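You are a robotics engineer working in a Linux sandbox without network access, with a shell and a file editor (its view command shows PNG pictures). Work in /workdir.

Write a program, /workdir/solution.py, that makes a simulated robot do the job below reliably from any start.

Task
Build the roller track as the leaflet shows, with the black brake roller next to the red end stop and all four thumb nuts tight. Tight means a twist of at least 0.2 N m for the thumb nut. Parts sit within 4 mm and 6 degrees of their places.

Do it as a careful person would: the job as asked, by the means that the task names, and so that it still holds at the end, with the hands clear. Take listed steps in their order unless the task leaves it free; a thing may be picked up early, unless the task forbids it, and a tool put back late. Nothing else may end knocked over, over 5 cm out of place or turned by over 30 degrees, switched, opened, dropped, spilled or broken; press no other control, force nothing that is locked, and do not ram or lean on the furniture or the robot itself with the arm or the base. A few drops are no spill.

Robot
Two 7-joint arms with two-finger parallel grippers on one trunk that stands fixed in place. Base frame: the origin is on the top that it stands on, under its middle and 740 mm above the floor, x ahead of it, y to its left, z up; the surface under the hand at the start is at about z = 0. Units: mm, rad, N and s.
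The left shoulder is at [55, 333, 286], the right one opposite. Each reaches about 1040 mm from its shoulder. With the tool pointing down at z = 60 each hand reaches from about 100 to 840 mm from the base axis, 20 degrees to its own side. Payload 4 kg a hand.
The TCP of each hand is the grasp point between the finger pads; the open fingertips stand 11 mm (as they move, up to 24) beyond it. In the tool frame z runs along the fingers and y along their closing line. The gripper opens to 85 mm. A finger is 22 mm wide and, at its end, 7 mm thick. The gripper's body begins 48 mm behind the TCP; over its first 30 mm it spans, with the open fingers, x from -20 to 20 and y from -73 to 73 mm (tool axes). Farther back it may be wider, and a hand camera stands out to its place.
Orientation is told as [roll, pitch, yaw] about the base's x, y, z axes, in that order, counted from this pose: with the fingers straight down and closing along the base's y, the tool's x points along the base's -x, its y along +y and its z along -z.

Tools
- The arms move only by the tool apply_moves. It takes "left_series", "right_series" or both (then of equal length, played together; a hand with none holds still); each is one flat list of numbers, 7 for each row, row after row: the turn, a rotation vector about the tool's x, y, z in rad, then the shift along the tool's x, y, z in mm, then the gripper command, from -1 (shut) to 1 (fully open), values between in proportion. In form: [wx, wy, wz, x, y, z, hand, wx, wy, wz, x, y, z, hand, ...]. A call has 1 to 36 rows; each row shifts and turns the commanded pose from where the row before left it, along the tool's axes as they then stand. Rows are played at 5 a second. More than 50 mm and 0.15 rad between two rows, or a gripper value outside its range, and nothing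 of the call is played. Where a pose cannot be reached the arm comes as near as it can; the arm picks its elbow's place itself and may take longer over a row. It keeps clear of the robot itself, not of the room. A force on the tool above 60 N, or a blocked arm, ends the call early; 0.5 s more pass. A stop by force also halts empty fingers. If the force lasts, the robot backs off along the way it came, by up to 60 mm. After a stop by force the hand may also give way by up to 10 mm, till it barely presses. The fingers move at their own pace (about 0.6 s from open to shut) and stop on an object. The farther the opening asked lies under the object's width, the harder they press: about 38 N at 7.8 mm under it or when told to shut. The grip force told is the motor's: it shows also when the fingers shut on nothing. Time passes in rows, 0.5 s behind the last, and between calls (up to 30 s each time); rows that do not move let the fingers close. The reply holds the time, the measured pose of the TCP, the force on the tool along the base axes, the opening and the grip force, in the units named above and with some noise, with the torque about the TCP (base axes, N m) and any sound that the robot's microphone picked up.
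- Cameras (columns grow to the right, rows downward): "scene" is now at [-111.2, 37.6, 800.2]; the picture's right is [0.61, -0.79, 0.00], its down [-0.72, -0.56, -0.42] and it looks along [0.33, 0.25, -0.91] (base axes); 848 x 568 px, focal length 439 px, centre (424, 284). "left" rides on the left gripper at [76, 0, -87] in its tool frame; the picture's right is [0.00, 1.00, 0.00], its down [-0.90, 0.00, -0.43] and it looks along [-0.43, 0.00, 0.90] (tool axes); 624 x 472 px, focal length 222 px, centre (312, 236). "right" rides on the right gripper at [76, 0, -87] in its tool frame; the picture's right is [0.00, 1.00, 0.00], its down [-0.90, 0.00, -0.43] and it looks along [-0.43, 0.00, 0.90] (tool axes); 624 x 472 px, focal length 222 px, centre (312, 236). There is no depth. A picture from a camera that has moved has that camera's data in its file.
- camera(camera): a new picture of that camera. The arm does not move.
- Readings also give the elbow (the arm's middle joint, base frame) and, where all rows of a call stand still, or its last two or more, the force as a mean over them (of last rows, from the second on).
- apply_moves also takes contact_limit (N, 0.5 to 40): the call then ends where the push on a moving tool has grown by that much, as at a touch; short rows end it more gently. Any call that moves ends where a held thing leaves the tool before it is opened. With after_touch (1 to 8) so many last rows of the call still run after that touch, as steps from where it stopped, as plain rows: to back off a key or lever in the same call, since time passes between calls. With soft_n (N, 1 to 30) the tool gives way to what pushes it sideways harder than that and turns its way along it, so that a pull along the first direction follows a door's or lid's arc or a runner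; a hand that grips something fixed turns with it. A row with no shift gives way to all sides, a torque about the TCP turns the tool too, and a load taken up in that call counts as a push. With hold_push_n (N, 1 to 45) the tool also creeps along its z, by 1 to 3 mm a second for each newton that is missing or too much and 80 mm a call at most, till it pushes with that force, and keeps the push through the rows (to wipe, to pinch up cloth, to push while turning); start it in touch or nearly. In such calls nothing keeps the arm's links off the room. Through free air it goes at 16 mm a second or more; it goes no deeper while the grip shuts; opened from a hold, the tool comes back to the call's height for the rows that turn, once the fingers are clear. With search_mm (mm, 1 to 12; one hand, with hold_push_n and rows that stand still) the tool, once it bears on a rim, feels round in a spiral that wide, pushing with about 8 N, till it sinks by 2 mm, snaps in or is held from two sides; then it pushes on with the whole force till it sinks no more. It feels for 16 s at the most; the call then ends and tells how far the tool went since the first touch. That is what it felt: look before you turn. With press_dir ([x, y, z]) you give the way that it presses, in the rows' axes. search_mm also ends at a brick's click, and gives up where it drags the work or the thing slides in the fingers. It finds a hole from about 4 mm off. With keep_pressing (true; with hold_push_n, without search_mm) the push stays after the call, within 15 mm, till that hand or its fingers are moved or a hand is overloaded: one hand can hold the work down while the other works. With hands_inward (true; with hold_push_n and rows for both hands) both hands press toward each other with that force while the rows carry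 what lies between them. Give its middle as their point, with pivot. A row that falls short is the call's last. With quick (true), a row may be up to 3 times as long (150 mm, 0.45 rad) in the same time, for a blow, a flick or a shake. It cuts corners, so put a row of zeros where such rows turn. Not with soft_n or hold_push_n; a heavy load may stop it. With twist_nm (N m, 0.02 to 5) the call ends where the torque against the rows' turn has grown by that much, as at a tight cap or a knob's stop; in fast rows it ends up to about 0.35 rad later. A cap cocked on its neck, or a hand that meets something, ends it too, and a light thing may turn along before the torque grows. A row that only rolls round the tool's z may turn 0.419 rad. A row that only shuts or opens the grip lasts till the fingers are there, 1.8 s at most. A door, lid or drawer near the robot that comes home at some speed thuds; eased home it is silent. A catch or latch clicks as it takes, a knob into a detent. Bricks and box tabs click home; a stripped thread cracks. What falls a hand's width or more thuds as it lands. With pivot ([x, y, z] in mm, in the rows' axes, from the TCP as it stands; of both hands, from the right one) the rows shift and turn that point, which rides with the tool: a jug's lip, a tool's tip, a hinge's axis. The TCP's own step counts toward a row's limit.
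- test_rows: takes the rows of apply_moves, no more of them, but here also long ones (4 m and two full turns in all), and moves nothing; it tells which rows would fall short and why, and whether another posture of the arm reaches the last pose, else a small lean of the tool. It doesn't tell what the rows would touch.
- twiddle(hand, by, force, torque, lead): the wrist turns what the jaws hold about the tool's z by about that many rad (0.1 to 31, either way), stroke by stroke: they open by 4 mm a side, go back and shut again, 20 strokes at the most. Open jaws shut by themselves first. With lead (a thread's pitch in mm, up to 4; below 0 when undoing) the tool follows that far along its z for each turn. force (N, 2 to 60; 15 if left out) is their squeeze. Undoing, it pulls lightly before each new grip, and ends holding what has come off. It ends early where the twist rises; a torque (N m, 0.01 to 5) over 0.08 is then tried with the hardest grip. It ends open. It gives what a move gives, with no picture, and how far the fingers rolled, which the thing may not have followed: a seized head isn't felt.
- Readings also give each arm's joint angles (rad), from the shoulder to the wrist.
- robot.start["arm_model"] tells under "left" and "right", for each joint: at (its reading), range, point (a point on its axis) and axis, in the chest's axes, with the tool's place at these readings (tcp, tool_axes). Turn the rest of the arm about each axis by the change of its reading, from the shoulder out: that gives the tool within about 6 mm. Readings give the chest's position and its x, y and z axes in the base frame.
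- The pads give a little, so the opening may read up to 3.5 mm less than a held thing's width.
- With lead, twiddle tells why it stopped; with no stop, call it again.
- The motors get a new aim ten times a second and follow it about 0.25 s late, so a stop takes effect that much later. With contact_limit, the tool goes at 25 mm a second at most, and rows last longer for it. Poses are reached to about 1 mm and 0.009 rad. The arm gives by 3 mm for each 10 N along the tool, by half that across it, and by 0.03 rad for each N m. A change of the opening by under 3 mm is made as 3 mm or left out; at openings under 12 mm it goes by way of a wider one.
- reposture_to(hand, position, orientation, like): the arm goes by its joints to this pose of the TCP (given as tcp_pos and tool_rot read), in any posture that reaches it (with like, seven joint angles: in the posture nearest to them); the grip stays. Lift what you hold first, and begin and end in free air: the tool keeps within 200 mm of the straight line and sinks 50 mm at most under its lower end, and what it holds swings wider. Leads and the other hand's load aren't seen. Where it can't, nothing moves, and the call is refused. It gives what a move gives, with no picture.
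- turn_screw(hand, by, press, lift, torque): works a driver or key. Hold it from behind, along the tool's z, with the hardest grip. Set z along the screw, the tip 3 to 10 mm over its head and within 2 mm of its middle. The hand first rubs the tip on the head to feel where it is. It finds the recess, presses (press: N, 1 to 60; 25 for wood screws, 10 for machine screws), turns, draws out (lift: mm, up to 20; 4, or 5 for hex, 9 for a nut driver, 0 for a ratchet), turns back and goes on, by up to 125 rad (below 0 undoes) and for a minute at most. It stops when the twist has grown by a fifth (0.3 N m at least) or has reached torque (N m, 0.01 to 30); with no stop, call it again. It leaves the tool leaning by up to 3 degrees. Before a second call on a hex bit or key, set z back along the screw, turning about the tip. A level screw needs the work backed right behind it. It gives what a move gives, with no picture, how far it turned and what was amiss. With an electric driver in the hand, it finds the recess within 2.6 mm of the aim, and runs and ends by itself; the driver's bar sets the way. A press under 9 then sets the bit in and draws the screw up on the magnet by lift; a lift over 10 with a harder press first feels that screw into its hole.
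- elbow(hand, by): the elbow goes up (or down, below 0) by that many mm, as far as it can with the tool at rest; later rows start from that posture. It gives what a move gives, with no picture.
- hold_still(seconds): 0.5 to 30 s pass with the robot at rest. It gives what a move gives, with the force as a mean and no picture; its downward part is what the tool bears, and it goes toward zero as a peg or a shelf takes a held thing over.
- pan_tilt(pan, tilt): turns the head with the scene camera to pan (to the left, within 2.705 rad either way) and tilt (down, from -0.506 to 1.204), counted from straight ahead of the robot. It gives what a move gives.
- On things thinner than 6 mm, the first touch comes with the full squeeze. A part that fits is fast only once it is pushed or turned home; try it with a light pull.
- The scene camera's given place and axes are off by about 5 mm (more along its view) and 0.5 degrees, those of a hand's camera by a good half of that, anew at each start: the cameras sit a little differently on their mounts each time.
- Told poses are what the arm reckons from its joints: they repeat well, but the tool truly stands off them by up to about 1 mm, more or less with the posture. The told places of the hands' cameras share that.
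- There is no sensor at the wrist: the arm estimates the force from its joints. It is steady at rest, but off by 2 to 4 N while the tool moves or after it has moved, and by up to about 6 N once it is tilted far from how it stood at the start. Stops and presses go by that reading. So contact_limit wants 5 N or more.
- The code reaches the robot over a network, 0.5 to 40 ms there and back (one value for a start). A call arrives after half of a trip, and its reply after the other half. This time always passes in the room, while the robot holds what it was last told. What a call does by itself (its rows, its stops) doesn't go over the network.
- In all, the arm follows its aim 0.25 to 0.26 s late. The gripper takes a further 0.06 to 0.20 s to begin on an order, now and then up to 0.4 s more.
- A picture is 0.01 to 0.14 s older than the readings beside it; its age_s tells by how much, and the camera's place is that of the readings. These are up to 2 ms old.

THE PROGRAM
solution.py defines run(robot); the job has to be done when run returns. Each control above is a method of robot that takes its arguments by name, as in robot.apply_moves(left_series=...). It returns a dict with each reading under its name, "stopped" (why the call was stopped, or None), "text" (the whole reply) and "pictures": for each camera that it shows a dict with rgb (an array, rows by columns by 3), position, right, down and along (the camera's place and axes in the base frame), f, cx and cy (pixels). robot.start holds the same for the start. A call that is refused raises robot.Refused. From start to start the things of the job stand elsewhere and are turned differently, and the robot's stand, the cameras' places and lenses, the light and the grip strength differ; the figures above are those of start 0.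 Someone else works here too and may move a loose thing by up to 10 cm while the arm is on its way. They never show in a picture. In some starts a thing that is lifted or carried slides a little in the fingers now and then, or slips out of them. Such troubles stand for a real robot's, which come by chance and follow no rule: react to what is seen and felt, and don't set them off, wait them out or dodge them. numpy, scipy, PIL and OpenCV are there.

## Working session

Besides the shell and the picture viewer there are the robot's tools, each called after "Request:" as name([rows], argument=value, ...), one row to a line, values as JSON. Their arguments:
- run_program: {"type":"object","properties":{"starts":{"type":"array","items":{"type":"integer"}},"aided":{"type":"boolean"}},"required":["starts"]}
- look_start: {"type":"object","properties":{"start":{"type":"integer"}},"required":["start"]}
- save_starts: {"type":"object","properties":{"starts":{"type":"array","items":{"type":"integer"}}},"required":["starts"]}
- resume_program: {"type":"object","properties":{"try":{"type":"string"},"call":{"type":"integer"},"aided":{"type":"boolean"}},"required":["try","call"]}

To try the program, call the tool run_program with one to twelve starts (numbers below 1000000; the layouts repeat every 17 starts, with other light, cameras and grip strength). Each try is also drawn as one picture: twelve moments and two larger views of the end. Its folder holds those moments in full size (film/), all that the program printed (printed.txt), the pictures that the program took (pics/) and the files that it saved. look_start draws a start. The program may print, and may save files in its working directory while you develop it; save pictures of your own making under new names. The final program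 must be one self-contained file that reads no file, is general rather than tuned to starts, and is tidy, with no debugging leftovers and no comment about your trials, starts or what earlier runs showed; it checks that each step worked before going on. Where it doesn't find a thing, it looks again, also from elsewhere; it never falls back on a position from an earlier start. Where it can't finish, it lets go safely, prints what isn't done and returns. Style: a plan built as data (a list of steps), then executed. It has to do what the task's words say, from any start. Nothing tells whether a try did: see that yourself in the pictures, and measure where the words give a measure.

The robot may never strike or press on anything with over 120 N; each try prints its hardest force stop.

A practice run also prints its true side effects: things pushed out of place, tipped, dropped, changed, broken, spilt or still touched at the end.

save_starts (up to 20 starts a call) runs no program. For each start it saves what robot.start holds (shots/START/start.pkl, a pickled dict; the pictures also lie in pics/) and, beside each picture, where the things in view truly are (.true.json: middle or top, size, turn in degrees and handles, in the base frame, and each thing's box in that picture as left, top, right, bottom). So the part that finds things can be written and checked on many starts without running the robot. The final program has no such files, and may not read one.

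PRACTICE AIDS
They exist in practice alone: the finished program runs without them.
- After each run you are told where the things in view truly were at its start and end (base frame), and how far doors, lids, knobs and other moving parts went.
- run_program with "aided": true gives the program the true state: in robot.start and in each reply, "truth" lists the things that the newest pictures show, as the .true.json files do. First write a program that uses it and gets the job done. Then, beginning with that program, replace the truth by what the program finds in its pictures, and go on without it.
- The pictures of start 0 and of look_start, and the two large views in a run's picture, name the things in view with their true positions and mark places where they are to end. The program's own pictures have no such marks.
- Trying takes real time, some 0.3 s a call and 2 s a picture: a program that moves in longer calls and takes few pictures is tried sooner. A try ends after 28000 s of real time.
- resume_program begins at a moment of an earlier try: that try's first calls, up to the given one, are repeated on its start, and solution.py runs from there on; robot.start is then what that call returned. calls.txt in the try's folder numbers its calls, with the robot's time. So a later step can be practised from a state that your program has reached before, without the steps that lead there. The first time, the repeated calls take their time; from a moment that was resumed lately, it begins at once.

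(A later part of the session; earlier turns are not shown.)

```bash
cd /workdir && cat src/30_search.py src/40_fit.py src/45_room.py
```

```text
# ---------------------------------------------------------------- coarse search in plan

class Window:
    """A rectangle of the table, cut into cells; rows are x and columns y."""

    def __init__(self, x, y, half_x, half_y, cell=4.0):
        self.cell = cell
        self.xs, self.ys = np.arange(x - half_x, x + half_x, cell), np.arange(y - half_y, y + half_y, cell)
        self.points = grid(self.xs, self.ys, [0]).reshape(len(self.xs), len(self.ys), 3)

    def show(self, view, image, z):
        """The image as seen from above on the level z."""
        return view.sample(image * view.free, view.project(self.points + UP * z))

    def values(self, cells, points):
        index = np.round((points[..., :2] - self.points[0, 0, :2]) / self.cell).astype(int)
        return cells[np.clip(index[..., 0], 0, len(self.xs) - 1), np.clip(index[..., 1], 0, len(self.ys) - 1)]

    def inside(self, placed, half_x, half_y):
        local = np.abs(apply(inverse(placed), self.points))
        return (local[..., 0] < half_x) & (local[..., 1] < half_y)

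    def pale(self, views, z):
        """One where the views show something pale, minus one where they show the mat."""
        seen = sum(self.show(view, np.ones(view.shape, np.float32), z) for view in views)
        return sum(self.show(view, view.metal - view.mat, z) for view in views) / np.maximum(seen, 1)

    def best_places(self, cells, pattern, yaws, count=1, spacing=30.0):
        """Slide and turn a pattern, a list of (points, weight), over a map. Returns (score, pose) pairs."""
        reach = int(max(np.hypot(*points[:, :2].T).max() for points, _ in pattern) / self.cell) + 2
        best = np.full(cells.shape, -9.0, np.float32)
        best_yaw = np.zeros_like(best)
        for yaw in yaws:
            kernel = np.zeros((2 * reach + 1,) * 2, np.float32)
            for points, weight in pattern:
                index = np.round(apply(flat_pose(0, 0, 0, yaw), points)[:, :2] / self.cell).astype(int) + reach
                np.add.at(kernel, tuple(index.T), weight / len(points))
            score = cv2.filter2D(cells, -1, kernel, borderType=cv2.BORDER_CONSTANT)
            best_yaw[score > best] = yaw
            best = np.maximum(best, score)
        places = []
        for _ in range(count):
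            i, j = np.unravel_index(best.argmax(), best.shape)
            places.append((float(best[i, j]), flat_pose(self.xs[i], self.ys[j], 0, float(best_yaw[i, j]))))
            best[self.inside(places[-1][1], *np.broadcast_to(spacing, 2))] = -9
        return places


TABLE = Window(350, 100, 550, 1000)


def search_frame(views):
    along = np.arange(-165, 166, 3)
    bars = grid(along, (-75, -69, -63, 63, 69, 75), [0])
    beside = np.vstack([grid(along, (-96, -90, 90, 96), [0]), grid(along[14:-14], (-44, -38, 38, 44), [0]),
                        grid((-190, -184, 184, 190), np.arange(-78, 79, 3), [0])])
    pattern = [(bars, 0.5), (beside, -0.5)]
    return TABLE.best_places(TABLE.pale(views, BAR_TOP), pattern, np.radians(np.arange(0, 180, 2)))[0]


def search_leaflets(views, window, frame, back, count):
    """The middles of the lower edges of leaflets; their x points into them. back: bearing of the wall."""
    along = np.arange(-205, 206, 4)
    pattern = [(grid((4, 10, 16, 30), along, [0]), 0.4), (grid((-16, -10, -4), along, [0]), -0.4),
               (grid((4, 10), (-202, -196, -190, 190, 196, 202), [0]), 0.1),
               (grid((0, 6), (-232, -226, -220, 220, 226, 232), [0]), -0.1)]
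    pale = window.pale(views, 0) * ~window.inside(frame, 180, 88)
    return window.best_places(pale, pattern, back + np.radians(np.arange(-30, 31, 2)), count, (400, 300))


def search_nuts(view):
    """Likely places of nuts as (score, pose): they show as a brass spot within a grey ring."""
    _, _, stats, centres = cv2.connectedComponentsWithStats((view.brass * view.free > 0.4).astype(np.uint8))
    tops = view.on_level(centres[1:][stats[1:, cv2.CC_STAT_AREA] >= 4], 2 * NUT.half[2])
    grey = view.nut * view.free
    places = [(view.values(grey, top + rod(10.5, 0, 0, 2)).mean(), flat_pose(*top[:2], NUT.half[2])) for top in tops]
    return sorted(places, key=lambda place: -place[0])[:8]


def search_fallen_nuts(view, level):
    """Likely places of nuts in any position as (score, pose): grey patches of the right size on the mat."""
    patches = (np.maximum(view.dark, view.brass) * view.free > 0.5).astype(np.uint8)
    _, _, stats, centres = cv2.connectedComponentsWithStats(cv2.morphologyEx(patches, cv2.MORPH_OPEN, np.ones((3, 3))))
    middles = view.on_level(centres[1:], level)
    scale = view.focal / apply(inverse(view.camera), middles)[:, 2]
    areas, spans = stats[1:, cv2.CC_STAT_AREA] / scale ** 2, stats[1:, 2:4].max(1) / scale
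    return [(view.values(view.mat, middle + rod(25, 0, 0, 2)).mean(), pose(middle))
            for middle in middles[(areas > 250) & (areas < 1100) & (spans < 48)]]


def search_part(view, part, window, allowed):
    """Likely places of a long part as (score, pose), the best first. allowed: the cells where it may lie."""
    level = part.levels[0]
    colour = window.show(view, view.colour(part.colour), level)
    cells = np.where(allowed, colour / np.maximum(colour + window.show(view, view.mat, level), 0.8), 0)
    length, width, _ = part.half
    along, across = np.arange(-length + 4, length - 3, 2.0), np.linspace(-0.6, 0.6, 5) * width
    ends = np.outer((-1, 1), length + np.array([14, 19])).ravel()
    sides = np.outer((-1, 1), width + np.array([6] if part in ROLLERS else [13, 17])).ravel()
    pattern = [(grid(along, across, [0]), 1.0), (grid(ends, across, [0]), -0.4), (grid(along, sides, [0]), -0.6)]
    yaws = np.arange(0, np.pi, min(0.1, 6 / length))
    places = window.best_places(cells.astype(np.float32), pattern, yaws, 8, (1.6 * length, width + 10))
    return [(score, raised(place, level)) for score, place in places]


# ---------------------------------------------------------------- fitting outlines

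def hulls_of(view, solids, placed, camera=None):
    """For each convex solid in front of the camera: its outline's corners in the model and in pixels."""
    to_camera = inverse(view.camera if camera is None else camera) @ placed
    for solid in solids:
        if apply(to_camera, solid)[:, 2].min() > 15:
            pixels = view.project(apply(placed, solid), camera)
            order = cv2.convexHull(pixels.astype(np.float32), returnPoints=False)[:, 0]
            yield solid[order], pixels[order]


def silhouette(view, things, grow=0):
    """Mask of (solids, pose) pairs."""
    mask = np.zeros(view.shape, np.float32)
    for solids, placed in things:
        for _, pixels in hulls_of(view, solids, placed):
            cv2.fillConvexPoly(mask, np.round(np.clip(pixels, -9999, 9999) * 8).astype(np.int32), 1, shift=3)
    return cv2.dilate(mask, np.ones((2 * grow + 1,) * 2, np.uint8)) if grow else mask


def outline(view, solids, placed, clear, spacing=3.0):
    """Points along the visible outline of a model, with their outward normals in the picture."""
    hulls = list(hulls_of(view, solids, placed))
    points, normals, owners = [np.zeros((0, 3))], [np.zeros((0, 2))], [np.zeros(0, int)]
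    for index, (corners, pixels) in enumerate(hulls):
        sides = np.roll(pixels, -1, 0) - pixels
        lengths = np.hypot(*sides.T) + 1e-9
        marks = np.concatenate([[0], np.cumsum(lengths)])
        at = np.arange(spacing / 2, marks[-1], max(spacing, marks[-1] / 600))
        side = np.searchsorted(marks, at) - 1
        share = ((at - marks[side]) / lengths[side])[:, None]
        points.append(corners[side] * (1 - share) + np.roll(corners, -1, 0)[side] * share)
        normals.append(sides[side, ::-1] * [1, -1] / lengths[side, None])
        owners.append(np.full(len(at), index))
    points, normals, owners = map(np.concatenate, (points, normals, owners))
    if not len(points):
        return points, normals
    at = view.project(apply(placed, points))
    keep = view.sample(clear, at[None])[0] > 0.99
    keep &= (at > 4).all(1) & (at < np.array(view.shape[::-1]) - 5).all(1)
    for index, (_, pixels) in enumerate(hulls):
        sides = np.roll(pixels, -1, 0) - pixels
        outward = sides[:, ::-1] * [1, -1] / (np.hypot(*sides.T)[:, None] + 1e-9)
        covered = ((at + normals) @ outward.T - (pixels * outward).sum(1)).max(1) < 0
        keep &= ~covered | (owners == index)
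    return points[keep], normals[keep]


class Edges:
    """Where the outline of a model was met in one picture."""

    def __init__(self, view, solids, placed, colour, reach, hidden=None):
        clear = view.free if hidden is None else view.free * (1 - hidden)
        clear = cv2.erode(clear, np.ones((5, 5), np.uint8))
        points, normals = outline(view, solids, placed, clear)
        self.view, self.expected = view, len(points)
        self.points, self.normals, self.targets = points, normals, normals
        if not len(points):
            return
        steps = np.arange(-reach - 2.5, reach + 2.6, 0.5)
        pixels = view.project(apply(placed, points))
        lines = pixels[:, None] + steps[None, :, None] * normals[:, None]
        tint = view.sample(view.smooth, lines)
        slope = view.contrast(colour, tint[:, 4:-6], tint[:, 6:-4])
        member, shown = view.sample(view.colour(colour), lines), view.sample(clear, lines)
        inside, outside = member[:, 1:-9], member[:, 9:-1]
        score = np.sqrt(slope) * inside * (1 - outside * (0.6 if colour == "metal" else 1.0)) * shown[:, 5:-5]
        score *= 1 - 0.4 * (steps[5:-5] / reach) ** 2
        rows, best = np.arange(len(points)), score.argmax(1)
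        good = score[rows, best] > 0.9
        last = slope.shape[1] - 2
        for _ in range(2):
            best = np.clip(best, 1, last)
            best = best + np.stack([slope[rows, best + k] for k in (-1, 0, 1)]).argmax(0) - 1
        best = np.clip(best, 1, last)
        left, middle, right = (slope[rows, best + k] for k in (-1, 0, 1))
        fine = np.clip(0.5 * (left - right) / np.minimum(left - 2 * middle + right, -1e-6), -1, 1)
        found = pixels + (steps[5:-5][best] + 0.5 * fine)[:, None] * normals
        self.points, self.normals, self.targets = points[good], normals[good], found[good]

    def misfit(self, placed, camera=None):
        return ((self.view.project(apply(placed, self.points), camera) - self.targets) * self.normals).sum(1)

    def hits(self, placed, camera=None):
        return int((np.abs(self.misfit(placed, camera)) < 1.0).sum())


def solve(misfit, spread, start, scale, worth=150):
    """Robust least squares for parameters that are expected within spread of zero.

    Neighbouring edge points share their errors, so all together count as worth points at most."""
    x = np.array(start, float) / spread
    for _ in range(5):
        residual = misfit(x * spread)
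        slopes = np.stack([misfit((x + 1e-3 * unit) * spread) - residual for unit in np.eye(len(x))], 1) / 1e-3
        weight = worth / max(worth, len(residual)) / (1 + (residual / scale) ** 2) ** 1.5
        x -= np.linalg.solve((slopes.T * weight) @ slopes + np.eye(len(x)), slopes.T @ (weight * residual) + x)
    return x * spread


def fit(view, model, guess, spread, reaches=(8, 5, 3, 2), hidden=()):
    """Refine a pose. spread: six expected errors in the model's axes; hidden: (solids, pose) in the way.

    Returns the pose, and the share of its visible outline that the pictures bear out."""
    spread = np.maximum(spread, 1e-5)
    layers = [(sight, silhouette(sight, hidden, 1), *layer)
              for sight in view.sights for layer in model(apply(inverse(guess), sight.camera[:3, 3]))]
    step, edges = np.zeros(6), []
    for reach in reaches:
        placed = guess @ nudge(step)
        edges = [Edges(sight, solids, placed, colour, reach, np.maximum(covered, silhouette(sight, [(before, placed)])))
                 for sight, covered, colour, solids, before in layers]
        step = solve(lambda x: np.concatenate([e.misfit(guess @ nudge(x)) for e in edges]), spread, step, reach / 3)
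    placed = guess @ nudge(step)
    return placed, sum(e.hits(placed) for e in edges) / (8 + sum(e.expected for e in edges))


def slid(view, part, placed, reach):
    """Slide a long part along itself to where its shape covers the most of its colour, with the least beside it."""
    colour = view.colour(part.colour)
    inside, beside = (colour - 0.5) * view.free, colour * view.free

    def score(moved):
        _, solids, before = part.model(apply(inverse(moved), view.camera[:3, 3]))[0]
        shape = silhouette(view, [(solids, moved)])
        flanks = silhouette(view, [(solids, moved @ flat_pose(0, side * part.half[1], 0)) for side in (-0.5, 0.5)])
        return np.vdot(shape > silhouette(view, [(before, moved)]), inside) - np.vdot(flanks > shape, beside)

    poses = [placed @ flat_pose(shift, 0, 0) for shift in sorted(np.arange(-reach, reach + 1, 3.0), key=abs)]
    scores = np.array([score(moved) for moved in poses])
    return poses[np.argmax(scores > scores.max() - 0.005 * abs(scores.max()) - 1)]


def filling(view, part, placed, hidden=()):
    """How much of the part's visible shape has its colour."""
    filled, area = 0.0, 3.0
    for sight in view.sights:
        shape = silhouette(sight, [(part.solids, placed)]) * sight.free * (1 - silhouette(sight, hidden))
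        colour = sight.colour(part.colour)
        if NUT in (part, part.upright):
            colour = colour - 3 * sight.brass if part is UPSIDE_DOWN else np.maximum(colour, sight.brass)
        filled, area = filled + (shape * colour).sum(), area + shape.sum()
    return float(filled / area)


def stop_end_votes(views, frame):
    """Above zero if the narrow last tooth is at the frame's +x end."""
    votes = 0.0
    for view in views:
        slope = np.hypot(*[np.linalg.norm(np.gradient(view.smooth, axis=k), axis=2) for k in (0, 1)])
        for x, sign in ((109.8, 1), (-130.2, 1), (-109.8, -1), (130.2, -1)):
            for y in (-BAR_Y, BAR_Y):
                points = apply(frame, grid(x + np.arange(-1.5, 1.6, 0.5), y + np.arange(-6, 7, 2), [BAR_TOP]))
                if view.values(view.free, points).min() > 0.9:
                    votes += sign * (np.log(2 + view.values(slope, points).reshape(7, 7).mean(1).max()) - 2)
    return votes


def calibrate(views, frame, doubt):
    """Find the error of a hand camera's mount together with the frame's pose, which is doubt mm off."""
    spread = np.array([4, 4, 7, 0.006, 0.006, 0.006, doubt, doubt, 0.3, 1e-4, 1e-4, doubt / 200]
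                      + [0.3, 0.3, 0.3, 7e-4, 7e-4, 7e-4] * len(views))
    start = [view.camera for view in views]
    x, edges = np.zeros(len(spread)), []

    def cameras(x):
        return [camera @ nudge(x[:6]) @ nudge(x[12 + 6 * i:18 + 6 * i]) for i, camera in enumerate(start)]

    def misfit(x):
        placed = frame @ nudge(x[6:12])
        return np.concatenate([e.misfit(placed, camera) for e, camera in zip(edges, cameras(x))])

    for reach in (10, 8, 5, 3, 2, 2):
        edges = [Edges(view, FRAME_TOPS, frame @ nudge(x[6:12]), "metal", reach) for view in views]
        x = solve(misfit, spread, x, reach / 3, 200 * len(views))
        for view, camera in zip(views, cameras(x)):
            view.camera = camera
    share = (np.abs(misfit(x)) < 1).sum() / max(1, sum(e.expected for e in edges))
    for view, camera in zip(views, start):
        view.camera = camera
    return nudge(x[:6]), frame @ nudge(x[6:12]), share


# ---------------------------------------------------------------- what stands in the way

class Room:
    """Tall things that hands and loads keep clear of, and the cells where the mat is bare."""

    def __init__(self, shoulders):
        self.posts = np.array([[*shoulder[:2], 52.0] for shoulder in shoulders] + [[10.0, 0.0, 55.0]])
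        self.leaflets = []
        self.wall = None
        self.bare = np.zeros(TABLE.points.shape[:2], np.float32)

    def note(self, view):
        """Mat that a view shows is bare; right under a hand's camera, what is not mat is taken."""
        mat = TABLE.show(view, view.mat, 0)
        if view.tool is not None:
            eye = view.camera[:3, 3]
            below = np.linalg.norm(TABLE.points[..., :2] - eye[:2], axis=2) < 0.75 * eye[2]
            self.bare[below & (TABLE.show(view, np.ones(view.shape, np.float32), 0) > 0.99)] = 0
        self.bare = np.maximum(self.bare, mat)

    def find_wall(self, frame):
        """The wall runs along the frame, at the far edge of the mat."""
        back = heading(frame) + np.pi / 2
        if np.cos(back) < 0:
            back = wrap(back + np.pi)
        depth = apply(inverse(flat_pose(0, 0, 0, back)), TABLE.points[self.bare > 0.8])[:, 0]
        self.wall = flat_pose(0, 0, 0, back) @ flat_pose(np.percentile(depth, 99.7), 0, 0)

    def to_wall(self, points):
        return -apply(inverse(self.wall), points)[..., 0]

    def distance(self, points):
        gaps = [self.to_wall(points)]
        gaps += [np.hypot(points[..., 0] - x, points[..., 1] - y) - radius for x, y, radius in self.posts]
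        for leaflet in self.leaflets:
            x, y, z = np.moveaxis(apply(inverse(leaflet), points), -1, 0)
            section = np.maximum(0.342 * z + 0.94 * (np.abs(x - 96) - 96), z - 265)
            beside = np.abs(y) - 210
            gaps.append(np.where((section > 0) & (beside > 0), np.hypot(section, beside), np.maximum(section, beside)))
        return np.min(gaps, 0)

    def clearance(self, tools, spheres):
        """For each tool pose, the least gap between the spheres that ride on it and anything tall."""
        return (self.distance(ride(tools, spheres[:, :3])) - spheres[:, 3]).min(1)

    def is_bare(self, points):
        return TABLE.values(self.bare, points) > 0.4

    def overhang(self, tool):
        """How much of a leaning hand's body would be low over something."""
        spheres = hand_spheres(40)
        centres = apply(tool, spheres[:, :3])
        low = centres[(centres[:, 2] - spheres[:, 3] < 85) & (spheres[:, 2] < -70)]
        return (~self.is_bare(low[:, None] + rod(35, 0, 0, 2)[:32:4])).sum() / 8
```

```bash
cd /workdir && cat dev.py dv.py t9.py res.py lg.sh build.py mock.py; free -m; nproc
```

```text
import pickle as _pk, traceback as _tb, time as _tm
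np.set_printoptions(precision=1,suppress=True,linewidth=200)
def p6(T): return np.r_[T[:3,3],1000*turn_vector(T[:3,:3])].round(1)
def p4(T): return None if T is None else np.r_[T[:3,3],np.degrees(heading(T)),np.degrees(np.arcsin(T[2,0]))].round(1)
_LOG=[None]
def log(*a):
    if _LOG[0] is None: _LOG[0]=open('log.txt','w')
    _print(*a,file=_LOG[0],flush=True)
import builtins as _bi
_print=_bi.print
def print(*a): _print(*a);log('PRINT',*a)
class Rec:
    def __init__(s,robot):
        s._r=robot;s.start=robot.start;s.Refused=robot.Refused;s.n=0;s.last=dict(robot.start);s.truth=robot.start.get('truth');s.job=None;s.t=0
    def __getattr__(s,name):
        def f(**k):
            try: r=getattr(s._r,name)(**k)
            except s.Refused as e:
                log('   REFUSED',name,e);raise
            s.n+=1;s.t=r.get('time_s',s.t)
            if r.get('truth'): s.truth=r['truth']
            if name=='camera':
                d=dict(r['pictures'][k['camera']]);d['st']={a:b for a,b in s.last.items() if a not in('pictures','truth')};d['truth']=r.get('truth');d['cam']=k['camera']
                for a in s.job.arms:
                    if a.name==k['camera']: d['mount']=a.mount;d['load']=a.load and (a.load[0].name,a.load[1])
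                d['frame']=s.job.frame
                d.pop('rgb');_pk.dump(d,open(f'c{s.n:04d}.pkl','wb'));log(f'   [{s.n} pic {k["camera"]}]')
            elif name!='test_rows':
                s.last={a:b for a,b in r.items() if a not in('pictures','truth')}
                extra=[l for l in r['text'].split('\n') if not l.startswith(('time_s','left_','right_','chest','head','left joints','right joints'))]
                h='left' if 'left_series' in k else 'right' if 'right_series' in k else k.get('hand','left')
                o={a:b for a,b in k.items() if not a.endswith('series')}
                log(f'   [{s.n} {name[:5]} {h[0]} {len(k.get(h+"_series",[]))//7} t={s.t}]',o or '',np.array(r[h+'_tcp_pos']),'w',r[h+'_width'],r[h+'_finger_force'],'F',np.array(r[h+'_contact_force']),'Tz',r[h+'_torque'][2],'q',np.array(r[h+'_joint angles'])[[0,1,2,6]],' | '.join(extra))
            elif 'fall short' in r['text']: log('   test',r['text'][:300].replace('\n',' | '))
            return r
        return f
def _wrap(cls,name,show):
    f=getattr(cls,name)
    def g(s,*a,**k):
        r=f(s,*a,**k)
        try: m=show(s,r,*a,**k)
        except Exception as e: m='show failed '+repr(e)
        if m: log('  ',name,m)
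        return r
    setattr(cls,name,g)
def _kind(p): return f' FALLEN{np.degrees(p.tipped):.0f}' if p.upright else ''
def _near(J,part,T):
    c=[x for x in (J.robot.truth or []) if x['name']==part.name]
    if not c or T is None: return ''
    x=min(c,key=lambda x:np.linalg.norm(np.array(x['centre'])-T[:3,3]))
    dy=(np.degrees(heading(T))-x['yaw']-(90 if part in(ROLLER,BRAKE,STOP) else 0)+90)%180-90
    return f" err {T[:3,3]-x['centre']}"+('' if part is NUT else f' {dy:.1f}')
_wrap(Job,'find',lambda s,r,part,v:f'{part.name} '+'; '.join(f'{x.quality:.2f}{_kind(x.part)} {p4(x.pose)}{_near(s,part,x.pose)}' for x in r)+' .')
_wrap(Job,'choose',lambda s,m,pl,g:('none' if pl else '') if m is None else f'{_kind(m.part)} {m.arm.name} {m.cost:.2f} {p4(m.lying)} lean {-np.arcsin(m.grip[0,2]):.1f} off {m.grip[0,3]:.0f} relay {m.relay}')
_ml=Job.measure_load
def _m(s,arm,v,*a):
    part,hold=arm.load;_ml(arm,v,*a);r=arm.load[1];log('   measure_load',p6(r@TOOL4),'change',p6(inverse(hold)@r)[[0,2,4]],_near(s,part,v.tool@r));return r
Job.measure_load=_m
_wrap(Job,'seat_in',lambda s,r,v,st,h:f'{p6(inverse(s.frame@flat_pose(*st.seat))@r)}')
_wrap(Job,'seated',lambda s,r,st,v:f'{st.text} '+('NONE'+_near(s,st.part,s.frame@flat_pose(*st.seat)) if r is None else f'{p6(inverse(s.frame@flat_pose(*st.seat))@r)}'+_near(s,st.part,r)))
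_wrap(Job,'calibrate',lambda s,r,st:f'{p4(s.frame)} '+' '.join(str(p6(inverse(MOUNT)@a.mount)) for a in s.arms)+' leaflets '+' '.join(str(p4(l)) for l in s.room.leaflets))
_wrap(Job,'survey',lambda s,r,st:f'{p4(s.frame)} wall {p4(s.room.wall)} leaflets '+' '.join(str(p4(l)) for l in s.room.leaflets))
TOOL4=pose([0,0,0],TOOL_DOWN)
_wrap(Wrench,'turn',lambda s,r,a:f'stroke {r:.1f} lean {s.lean}')
_wrap(Wrench,'meets_resistance',lambda s,r:f'{r}')
_co=Job.carry_out
def _c(s,step):
    s.robot.job=s;i=PLAN.index(step)
    log(f'== {i} {step.text} call {s.robot.n} t={s.robot.t} cpu={_tm.process_time():.0f}')
    _pk.dump(dict(frame=s.frame,room=s.room.__dict__,fitted={PLAN.index(k):v for k,v in s.fitted.items()},arm=s.arm and s.arm.name,
        arms=[dict(mount=a.mount,parked=a.parked,opening=a.opening,aim=a.aim) for a in s.arms],call=s.robot.n),open(f's{i:02d}.pkl','wb'))
    return _co(s,step)
Job.carry_out=_c
_run=run
def run(robot):
    r=Rec(robot)
    try: _run(r)
    except Exception:
        log(_tb.format_exc());_print(_tb.format_exc()[-600:])
    log('END',r.n,r.t,'MB',__import__('resource').getrusage(0).ru_maxrss//1024)
from sol import *
import pickle,json,time,glob
from mont import mont
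np.set_printoptions(precision=2,suppress=True,linewidth=200)
def L(f): return pickle.load(open(f,'rb'))
def LV(f,h,mount=MOUNT):
    c=L(f);return View(c,c['st'][h+'_tcp_pos'],c['st'][h+'_width'],mount)
def draw(v,things,box=None,s=2,grip=False,pts=()):
    im=cv2.resize(np.ascontiguousarray(v.rgb[...,::-1]).astype(np.uint8),None,fx=s,fy=s,interpolation=cv2.INTER_CUBIC)
    for solids,P in things:
        p,n=outline(v,solids,P,v.free,2.5)
        if len(p):
            for q in v.project(apply(P,p)): cv2.circle(im,tuple(np.round((q+.5)*s-.5).astype(int)),0 if s<4 else 1,(255,0,255),-1)
    for q in pts: cv2.circle(im,tuple(np.round((np.array(q)+.5)*s-.5).astype(int)),1,(0,255,255),-1)
    if grip:
        c,_=cv2.findContours(cv2.resize(v.free,None,fx=s,fy=s,interpolation=0).astype(np.uint8),cv2.RETR_LIST,cv2.CHAIN_APPROX_NONE);cv2.drawContours(im,c,-1,(0,0,255),1)
    if box: im=im[box[1]*s:box[3]*s,box[0]*s:box[2]*s]
    return im
def p6(T): return np.r_[T[:3,3],1000*turn_vector(T[:3,:3])]
import os
def pics(run):
    run=glob.glob(f'runs/{run:03d}_*')[0] if isinstance(run,int) else run
    ks=sorted(glob.glob(run+'/c[0-9]*.pkl'));ps=sorted((p for p in glob.glob(run+'/pics/*.png') if not os.path.basename(p).startswith('000_')),key=lambda p:int(os.path.basename(p).split('_')[0]))
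    return {int(os.path.basename(k)[1:5]):(k,p) for k,p in zip(ks,ps[len(ps)-len(ks):])}
def RV(run,n,mounts=None):
    k,p=pics(run)[n];c=L(k);c['rgb']=cv2.imread(p)[...,::-1];h=c['cam']
    if h=='scene': v=View(c)
    else: v=View(c,c['st'][h+'_tcp_pos'],c['st'][h+'_width'],mounts[h] if mounts else c.get('mount',MOUNT))
    v.c=c;return v
def RUN(r,s): return f'runs/{r:03d}_start{s}'
PARTS={p.name:p for p in (ROLLER,BRAKE,STOP,RAIL,NUT)}
def TP(v,part):
    return [flat_pose(*x['centre'],np.radians(x['yaw'])+(np.pi/2 if part in(ROLLER,BRAKE,STOP) else 0)) for x in (v.c['truth'] or []) if x['name']==part.name]
def save(name,ims,cols=2):
    h=max(i.shape[0] for i in ims);w=max(i.shape[1] for i in ims);rows=-(-len(ims)//cols)
    o=np.zeros((rows*h,cols*w,3),np.uint8)
    for k,i in enumerate(ims):
        if i.ndim==2: i=np.repeat((np.clip(i,0,1)*255).astype(np.uint8)[...,None],3,2)
        o[k//cols*h:k//cols*h+i.shape[0],k%cols*w:k%cols*w+i.shape[1]]=i
    cv2.imwrite('v/'+name+'.png',o)
def crop(m,box,s): return cv2.resize(m[box[1]:box[3],box[0]:box[2]],None,fx=s,fy=s,interpolation=0)
def boxat(v,p,w=80,h=110):
    c=v.project(p).astype(int);x=int(np.clip(c[0]-w,0,v.shape[1]-2*w));y=int(np.clip(c[1]-h,0,v.shape[0]-2*h));return (x,y,x+2*w,y+2*h)
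def fit_part(v,part,*a,**k): return fit(v,part.model,*a,**k)
def JOB(run,k):
    S=L(run+f'/s{k:02d}.pkl');J=Job.__new__(Job);J.frame=S['frame'];J.room=Room.__new__(Room);J.room.__dict__.update(S['room']);J.fitted={PLAN[i]:v for i,v in S['fitted'].items()};J.upset=set();J.turned=defaultdict(float);return J
def show(ps): return '; '.join(f"{p.quality:.2f} {'F%d '%np.degrees(p.part.tipped) if p.part.upright else ''}{p.pose[:3,3].round()} {np.degrees(heading(p.pose)):.0f}" for p in ps)
from dv import *
import re
# true turn of each nut between its fitting and the end of its tightening
for run in sorted(glob.glob('runs/032_*')):
    P={int(f[-8:-4]):f for f in glob.glob(run+'/c[0-9]*.pkl')};out=[]
    calls=[L(run+f'/s{k:02d}.pkl')['call'] for k in range(10,19)];F=L(run+'/s10.pkl')['frame']
    lines=open(run+'/log.txt').read()
    for i in range(4):
        a,b=calls[2*i+1],calls[2*i+2];ys=[]
        for n in sorted(P):
            if a<=n<=b:
                x=[x for x in L(P[n])['truth'] if x['name']=='thumb nut' and np.hypot(*(apply(inverse(F),x['centre'])[:2]-STUDS[i]))<4]
                if x: ys.append((x[0]['yaw'],x[0]['centre'][2]))
        out.append('z%.0f->%.0f turn %.2f'%(ys[0][1],ys[-1][1],36+np.radians((ys[0][0]-ys[-1][0]-np.degrees(36))%360)))
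    print(run[5:],' | '.join(out))
"""res.py RUN START K [exp.py]: solution.py that resumes at plan step K"""
import sys,pickle,base64,zlib,subprocess,numpy as np,glob
r,s,k=map(int,sys.argv[1:4]);run=f'runs/{r:03d}_start{s}'
S=pickle.load(open(f'{run}/s{k:02d}.pkl','rb'));S['room']['bare']=(S['room']['bare']*255).astype(np.uint8)
st=pickle.load(open(f'shots/{s%17}/start.pkl','rb'))
pic={}
for f in sorted(glob.glob(run+'/c[0-9]*.pkl'))[:12]:
    c=pickle.load(open(f,'rb'))
    if c['cam']!='scene': pic[c['cam']]=({a:c[a] for a in ('position','right','down','along','f','cx','cy')},c['st'][c['cam']+'_tcp_pos'])
S['pic']=pic;S['arm_model']=st['arm_model'];S['k']=k
def plain(x):
    if isinstance(x,np.ndarray): return ('ND',x.tobytes(),str(x.dtype),x.shape)
    if isinstance(x,dict): return {a:plain(b) for a,b in x.items()}
    if isinstance(x,(list,tuple)): return [plain(b) for b in x]
    return x.item() if isinstance(x,np.generic) else x
blob=base64.b64encode(zlib.compress(pickle.dumps(plain(S)))).decode()
open('_res.py','w').write(f'''import base64,zlib
def _un(x):
    if isinstance(x,tuple): return np.frombuffer(x[1],x[2]).reshape(x[3]).copy()
    if isinstance(x,dict): return {{a:_un(b) for a,b in x.items()}}
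    return [_un(b) for b in x] if isinstance(x,list) else x
_S=_un(_pk.loads(zlib.decompress(base64.b64decode("{blob}"))))
def _run(r):
    r.start=dict(r.start);r.start['arm_model']=_S['arm_model']
    if 'left_tcp_pos' not in r.start: r.start.update(r.hold_still(seconds=0.5))
    r.start['pictures']={{h:dict(p,rgb=np.zeros((472,624,3))) for h,(p,t) in _S['pic'].items()}}
    job=Job(r);r.job=job
    for a,d in zip(job.arms,_S['arms']):
        a.mount,a.parked,a.opening=d['mount'],d['parked'],d['opening'];a.first_view=View(r.start['pictures'][a.name],_S['pic'][a.name][1],85)
        if a.name==_S['arm']: job.arm=a
    job.frame=_S['frame'];job.room.__dict__.update(_S['room']);job.room.bare=job.room.bare.astype(np.float32)/255
    job.fitted={{PLAN[i]:v for i,v in _S['fitted'].items()}}
    job.keep(job.arm.look());job.upset={{PLAN[_S['k']].part}}
    if 'experiment' in globals(): return experiment(job)
    for step in PLAN[_S['k']:]:
        if not job.carry_out(step): print('FAILED',step.text);break
''')
subprocess.run(['python3','build.py','dev.py','_res.py']+sys.argv[4:]);print('resume at call',S['call'])
#!/bin/bash
# lg.sh run start pattern before after
f=runs/$(printf %03d $1)_start$2/log.txt
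grep -v "pic \|^   find.*  \.$" $f | sed "s/{'contact_limit': 12}/CL/; s/the force on the tool changed by as much as was asked.*/TOUCH/; s/; the commanded pose is now the measured one//; s/'press_dir': \[[^]]*\]//; s/  */ /g; s/apply //" | grep -m${6:-1} -B$4 -A$5 -- "$3" | cut -c1-${W:-190}
import glob,sys
t=''.join(open(f).read() for f in sorted(glob.glob('src/*.py'))).rstrip()+'\n'
open('sol.py','w').write(t)
if len(sys.argv)>1:
    open('solution.py','w').write(t+''.join('\n\n'+open(f).read() for f in sys.argv[1:] if f!='final'))
from dv import *
import sys
LAY=L('lay.pkl')
class Mock:
    class Refused(Exception): pass
    def __init__(s,n):
        s.start=L(f'shots/{n}/start.pkl');s.r=dict(s.start);s.rows=0;s.job=None;s.gap=99;s.top=0
        s.T={h:pose(s.r[h+'_tcp_pos'],Rotation.from_euler('xyz',s.r[h+'_tool_rot']).as_matrix()@TOOL_DOWN) for h in HANDS}
    def test_rows(s,**k): return {'text':'ok'}
    def apply_moves(s,**k):
        for a in s.job.arms:
            h=a.name
            if h+'_series' in k:
                q=list(s.r[h+'_joint angles']);sp=a.polar_now()[3]
                for r in np.reshape(k[h+'_series'],(-1,7)):
                    assert np.linalg.norm(r[3:6])<=50 and (np.linalg.norm(r[:3])<=.15 or (np.linalg.norm(r[[0,1,3,4,5]])<1e-3 and abs(r[2])<=.419)),r
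                    s.T[h]=s.T[h]@nudge(np.r_[r[3:6],r[:3]]);s.rows+=1
                    sp+=wrap(a.polar(s.T[h][None])[0,3]-sp);assert 0<sp<6.29,sp
                    s.gap=min(s.gap,s.job.room.clearance(s.T[h][None],a.spheres)[0])
                    if a.load: s.top=max(s.top,s.T[h][2,3])
                q[6]=a.side*(np.pi-sp);s.r[h+'_joint angles']=q
                s.r[h+'_tcp_pos']=s.T[h][:3,3];s.r[h+'_tool_rot']=Rotation.from_matrix(s.T[h][:3,:3]@TOOL_DOWN).as_euler('xyz')
        return {**{k:v for k,v in s.r.items() if k.startswith(HANDS)},'stopped':None,'text':''}
for n in map(int,sys.argv[1:]) if len(sys.argv)>1 else range(17):
    t0=time.time();r=Mock(n);J=Job(r);r.job=J;J.survey(None);o=[]
    try:
        tops=apply(J.frame,np.vstack(FRAME_TOPS))
        for arm in reversed(J.arms):
            J.use(arm);c=[]
            for spin in sorted((0.9,2.4,3.9,5.4),reverse=bool(arm.polar_now()[3]>np.pi)):
                cost,tool=J.viewpoint(arm,tops,150,(spin-.3,spin,spin+.3));c.append(f'{arm.sees(tool[None],tops)[0]*100:.0f}'+('!' if cost>=7 else ''))
                if cost<7: J.travel(arm,tool)
            o.append('cal'+arm.name[0]+'/'.join(c))
        things={p:[flat_pose(*x['centre'],np.radians(x['yaw'])+(np.pi/2 if p in(ROLLER,BRAKE,STOP) else 0)) for x in LAY[n]['things'] if x['name']==p.name] for p in (ROLLER,BRAKE,STOP,RAIL,NUT)}
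        for st in PLAN:
            if st.action=='fit':
                p=st.part;goal=J.frame@flat_pose(*st.seat)
                while things[p]:
                    m=J.choose([Piece(p,x,.5) for x in things[p]],goal)
                    if m is None: o.append(p.name[:2]+' NONE');break
                    a=m.arm;a.opening=p.opening;J.travel(a,above(m.lying@m.grip,p.opening));a.line(m.lying@m.grip);a.load=(p,inverse(m.grip))
                    J.travel(a,lifted(p,m.goal)@m.grip);a.line(m.goal@m.grip);a.load=None;a.line(above(a.aim,p.opening))
                    things[p]=[x for x in things[p] if apart(x,m.lying)>1]
                    lean=-np.arcsin(m.grip[0,2])
                    o.append(p.name[:2]+a.name[0].upper()+(f'{lean:+.1f}' if abs(lean)>.01 else '')+('relay' if m.relay else '')+(f'({m.cost+1.5:.1f})' if m.cost>.5 else ''))
                    if not m.relay: break
                    things[p]=[m.goal]+things[p]
                else: o.append(p.name[:2]+' missing')
            if st.action=='tighten':
                stud=apply(J.frame,[*st.seat[:2],56.5]);_,a,g,lo,hi=max(J.sectors(stud),key=lambda x:x[0]);o.append(f'[{a.name[0]}{hi-lo:.1f}'+(f'{-np.arcsin(g[0,2]):+.1f}' if g[2,2]>-.999 else '')+']');J.use(a);J.travel(a,above(flat_pose(*stud,lo)@g,36))
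        J.leave()
    except Trouble as e: o.append('TROUBLE '+str(e))
    print(n,' '.join(o),f'| rows {r.rows} gap {r.gap:.0f} top {r.top:.0f} {time.time()-t0:.0f}s',flush=True)
               total        used        free      shared  buff/cache   available
Mem:            3984         371        3550          13         297        3613
Swap:              0           0           0
2
```

```bash
cd /workdir && W=220 ./lg.sh 32 17 "== 18" 0 40; echo; W=220 ./lg.sh 32 23 "not in its seat" 22 12
```

```text
== 18 check the track call 403 t=734.0 cpu=15
 [404 r 15 t=737.6] [304.8 300.1 190.8] w 85.2 0.2 F [-1. -0.7 0.1] Tz 0.05 q [ 0.9 0.9 -0.5 -2.3] 
 seat_in [ 0. -0.5 0. 0. 0. 0.3]
 seated fit track roller 1 [ 1.4 -0. 0.5 -0. 5.2 -0.6] err [ 1.4 -1.5 0.5] 0.0
 seat_in [ 0.1 -0.5 0. 0. 0. 0.3]
 seated fit track roller 2 [ 0.2 -0.5 0.7 0. 0.3 0.2] err [ 0.2 -1. 0.7] 0.1
 seat_in [ 0.1 -0.5 0. 0. 0. 0.3]
 seated fit track roller 3 [ 0.1 -0.5 1.5 0. 0.8 -0.2] err [ 0.1 -2. 1.5] 0.0
 seat_in [ 0.1 -0.5 0. 0. 0. 0.3]
 seated fit track roller 4 [ 0.1 -0. 1.6 0. 0.4 -0. ] err [ 0.1 -1.5 1.6] 0.0
 seat_in [ 0.1 -0.5 0. 0. 0. 0.3]
 seated fit the brake roller [-0.6 -0.5 0.6 -0. 0.3 -0.3] err [-0.5 -1. 0.6] 0.0
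 seat_in [ 0.1 -0.5 0. 0. 0. 0.3]
 seated fit the end stop [ 0.1 -0.3 0.7 -0. 0.3 -0.1] err [ 1.2 -0.8 0.7] 0.0
 seat_in [0.5 0.1 0. 0. 0. 0.3]
 seated fit guide rail 1 [ 0.5 0.8 -2. -0.1 0.2 1.2] err [-0.2 0.1 -2. ] 0.1
 seat_in [0.6 0.1 0. 0. 0. 0.3]
 seated fit guide rail 2 [-0.2 -0.5 0.4 -0.1 -1.9 -1.1] err [ 0.6 -0.3 0.4] -0.0
 seated fit thumb nut 1 NONE err [-0.1 -0.5 6. ]
 seated fit thumb nut 2 NONE err [-0.1 -0.4 6. ]
 seated fit thumb nut 3 [ 0.1 0.1 -6. -0. -0. -0. ] err [ 0.2 -0.6 -0. ]
 seated fit thumb nut 4 [-0. 0. -5.9 -0. 0. 0. ] err [ 0.2 -0.4 0.1]
 [406 r 4 t=740.1] [238.4 382. 150.3] w 85.2 0.0 F [-1.6 -2.2 -0.4] Tz 0.1 q [ 1.1 1.1 -0.5 -2.3] 
 seated fit thumb nut 1 NONE err [-0.1 -0.5 6. ]
 seated fit thumb nut 2 [-0. -0.1 -6.6 -0. -0.2 -0. ] err [-0.2 -0.4 -0.6]
PRINT check the track: not confirmed: fit thumb nut 1
 [408 r 1 t=740.9] [238.2 382. 150.1] w 85.2 0.1 F [-1.8 -2.1 -0.5] Tz 0.09 q [ 1.1 1.1 -0.5 -2.3] 
 [409 r 2 t=742.6] [237.2 382.3 184.2] w 85.2 0.0 F [0. 0.6 1. ] Tz 0.19 q [ 1.1 1. -0.5 -2.3] 
 [411 r 31 t=749.3] [ 287.9 -692. 310.3] w 85.2 0.0 F [-1.1 0.7 1.1] Tz 0.27 q [-0.7 0.3 0.4 -1.8] 
PRINT Not done: check the track
END 411 749.3 MB 447

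 [130 l 7 t=164.4] CL [494. 204. 36.2] w 24.4 0.0 F [-0.4 -0.9 0.4] Tz 0.22 q [ 0.3 0.7 -0. -0.3] 
 [131 l 1 t=165.5] [494. 204. 36.4] w 12.0 21.3 F [-0.9 -0.8 0.5] Tz 0.2 q [ 0.3 0.7 -0. -0.3] 
 measure_load [-56.6 0.3 20.3 -0.1 4.5 1.1] change [0.5 0.2 4.5] err [-0.7 0. 0.2] 0.5
 [133 l 18 t=169.7] [350.6 414.1 122.2] w 12.0 22.2 F [ 0.3 -1. -1.7] Tz -0.06 q [-0.6 0.3 -0.4 1.6] 
 measure_load [-56.8 0.6 20.4 -0.2 7.6 -1. ] change [ 0.1 -0.1 3.1] err [-0.6 -0.1 -0.1] 0.5
 seat_in [ 1.3 -0.3 0.7 0. 0. -1. ]
 [135 l 1 t=170.5] [374.3 411.9 105. ] w 12.0 21.6 F [ 0. -0.1 -1.7] Tz 0.05 q [-0.6 0.4 -0.4 1.5] 
 [136 l 3 t=171.7] [372.8 412.9 106.5] w 12.0 22.0 F [-1.4 -0.6 -0.9] Tz 0.15 q [-0.6 0.4 -0.4 1.5] 
 [137 l 3 t=172.8] [373.7 412. 105.3] w 12.0 21.1 F [ 0.3 -0.3 -2.2] Tz 0.05 q [-0.6 0.4 -0.4 1.5] 
 [138 l 3 t=173.9] [372.2 412.5 106. ] w 12.0 21.9 F [-0.4 0.3 -1.9] Tz 0.0 q [-0.6 0.4 -0.4 1.5] 
 [139 l 3 t=175.0] [374. 412.7 105.6] w 12.0 21.7 F [-0.7 -0.1 -1.5] Tz 0.15 q [-0.6 0.4 -0.4 1.5] 
 [140 l 3 t=176.2] [372.7 412.4 105.7] w 12.0 22.0 F [-0.5 0.2 -1.3] Tz 0.04 q [-0.6 0.4 -0.4 1.5] 
 [141 l 7 t=178.2] CL [373.1 412.4 84.7] w 12.0 21.2 F [ 0.5 0.2 -0.3] Tz 0.03 q [-0.5 0.5 -0.4 1.5] stopped in row 7 (left hand): TOUCH
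 [142 l 4 t=179.5] {'hold_push_n': 8, } [373.2 412.4 84.7] w 12.0 22.0 F [-1.2 -0.3 7.1] Tz -0.01 q [-0.5 0.5 -0.4 1.5] 
 [143 l 4 t=186.3] {'hold_push_n': 8, , 'search_mm': 4} [371. 413.2 76.1] w 12.0 22.1 F [ 1.4 -0.9 -0.2] Tz 0.37 q [-0.6 0.5 -0.4 1.5] the left tool went since the first touch: [-2.0, 0.7, -8.1] | stopped in row 4 (left 
 [144 l 12 t=189.3] {'hold_push_n': 8, } [371.3 413. 75.9] w 12.0 21.5 F [-1.1 -0.3 8.4] Tz 0.21 q [-0.6 0.5 -0.4 1.5] 
 [145 l 1 t=190.6] [371.1 413. 75.8] w 24.4 0.0 F [ 0. -0.6 0. ] Tz 0.26 q [-0.6 0.5 -0.4 1.5] 
 [146 l 2 t=191.5] [370.9 412.8 108.4] w 24.4 0.0 F [ 0.1 0.2 -0.1] Tz 0.04 q [-0.6 0.4 -0.4 1.6] 
 [148 l 4 t=192.9] [481.4 412.6 124.2] w 24.4 0.0 F [-0.8 -0.5 -1.7] Tz 0.02 q [-0.5 0.5 -0.4 1.5] 
 [150 l 4 t=194.3] [370.6 412.8 108.4] w 24.4 0.0 F [ 0.1 -0.7 -0.6] Tz -0.02 q [-0.6 0.4 -0.4 1.6] 
 seat_in [ 1.5 -0.3 0.3 0. 0. -0.8]
 seated fit guide rail 1 NONE err [ 0.6 1.7 -0. ] 0.2
PRINT fit guide rail 1: the guide rail is not in its seat
 [151 l 1 t=195.3] [370.8 412.9 108.2] w 34.4 0.1 F [ 0.3 -0.8 -0.4] Tz -0.02 q [-0.6 0.4 -0.4 1.6] 
 [152 l 2 t=196.2] [371.2 413.1 144. ] w 34.4 0.0 F [ 0.3 0. -1.4] Tz -0.02 q [-0.7 0.3 -0.5 1.6] 
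 find guide rail 0.77 [408.2 253.8 16.7 0.4 0. ] err [ 0.2 -1.2 0.7] 0.4; 0.60 [370. 462.4 16.4 90.1 0. ] err [ -2. -6.6 -39.6] 0.1 .
 choose left -4.99 [370. 462.4 16.4 90.1 0. ] lean -0.0 off -55 relay False
 [155 l 2 t=198.2] [368.8 407.2 107.6] w 24.4 0.0 F [-1.1 -0.1 -0.5] Tz 0.14 q [-0.6 0.4 -0.4 1.5] 
 [157 l 4 t=199.6] [480.2 407.4 122.3] w 24.4 0.1 F [-0.1 -1.4 -1.4] Tz 0.04 q [-0.5 0.6 -0.4 1.5] 
 [159 l 4 t=200.9] [369.5 407. 107.9] w 24.4 0.1 F [ 0.1 -0.4 -0.1] Tz 0.13 q [-0.6 0.4 -0.4 1.5] 
 find guide rail 0.79 [370.3 469.6 55.2 90.5 -0.5] err [-1.7 0.6 -0.8] 0.5; 0.62 FALLEN0 [ 443.2 250.5 9.8 -179.8 -0. ] err [35.2 -4.5 -6.2] 0.2 .
 choose left -7.11 [370.3 469.6 55.2 90.5 -0.5] lean -0.0 off -55 relay False
 seat_in [ 1.5 -0.4 0.2 0. 0. -1.5]
 seated fit guide rail 1 NONE err [ 0.6 1.7 -0. ] 0.2
 [161 l 1 t=203.2] [370.6 414.7 105.1] w 24.4 0.0 F [ 0.6 -0.3 -0.6] Tz 0.16 q [-0.6 0.4 -0.4 1.6] 
```

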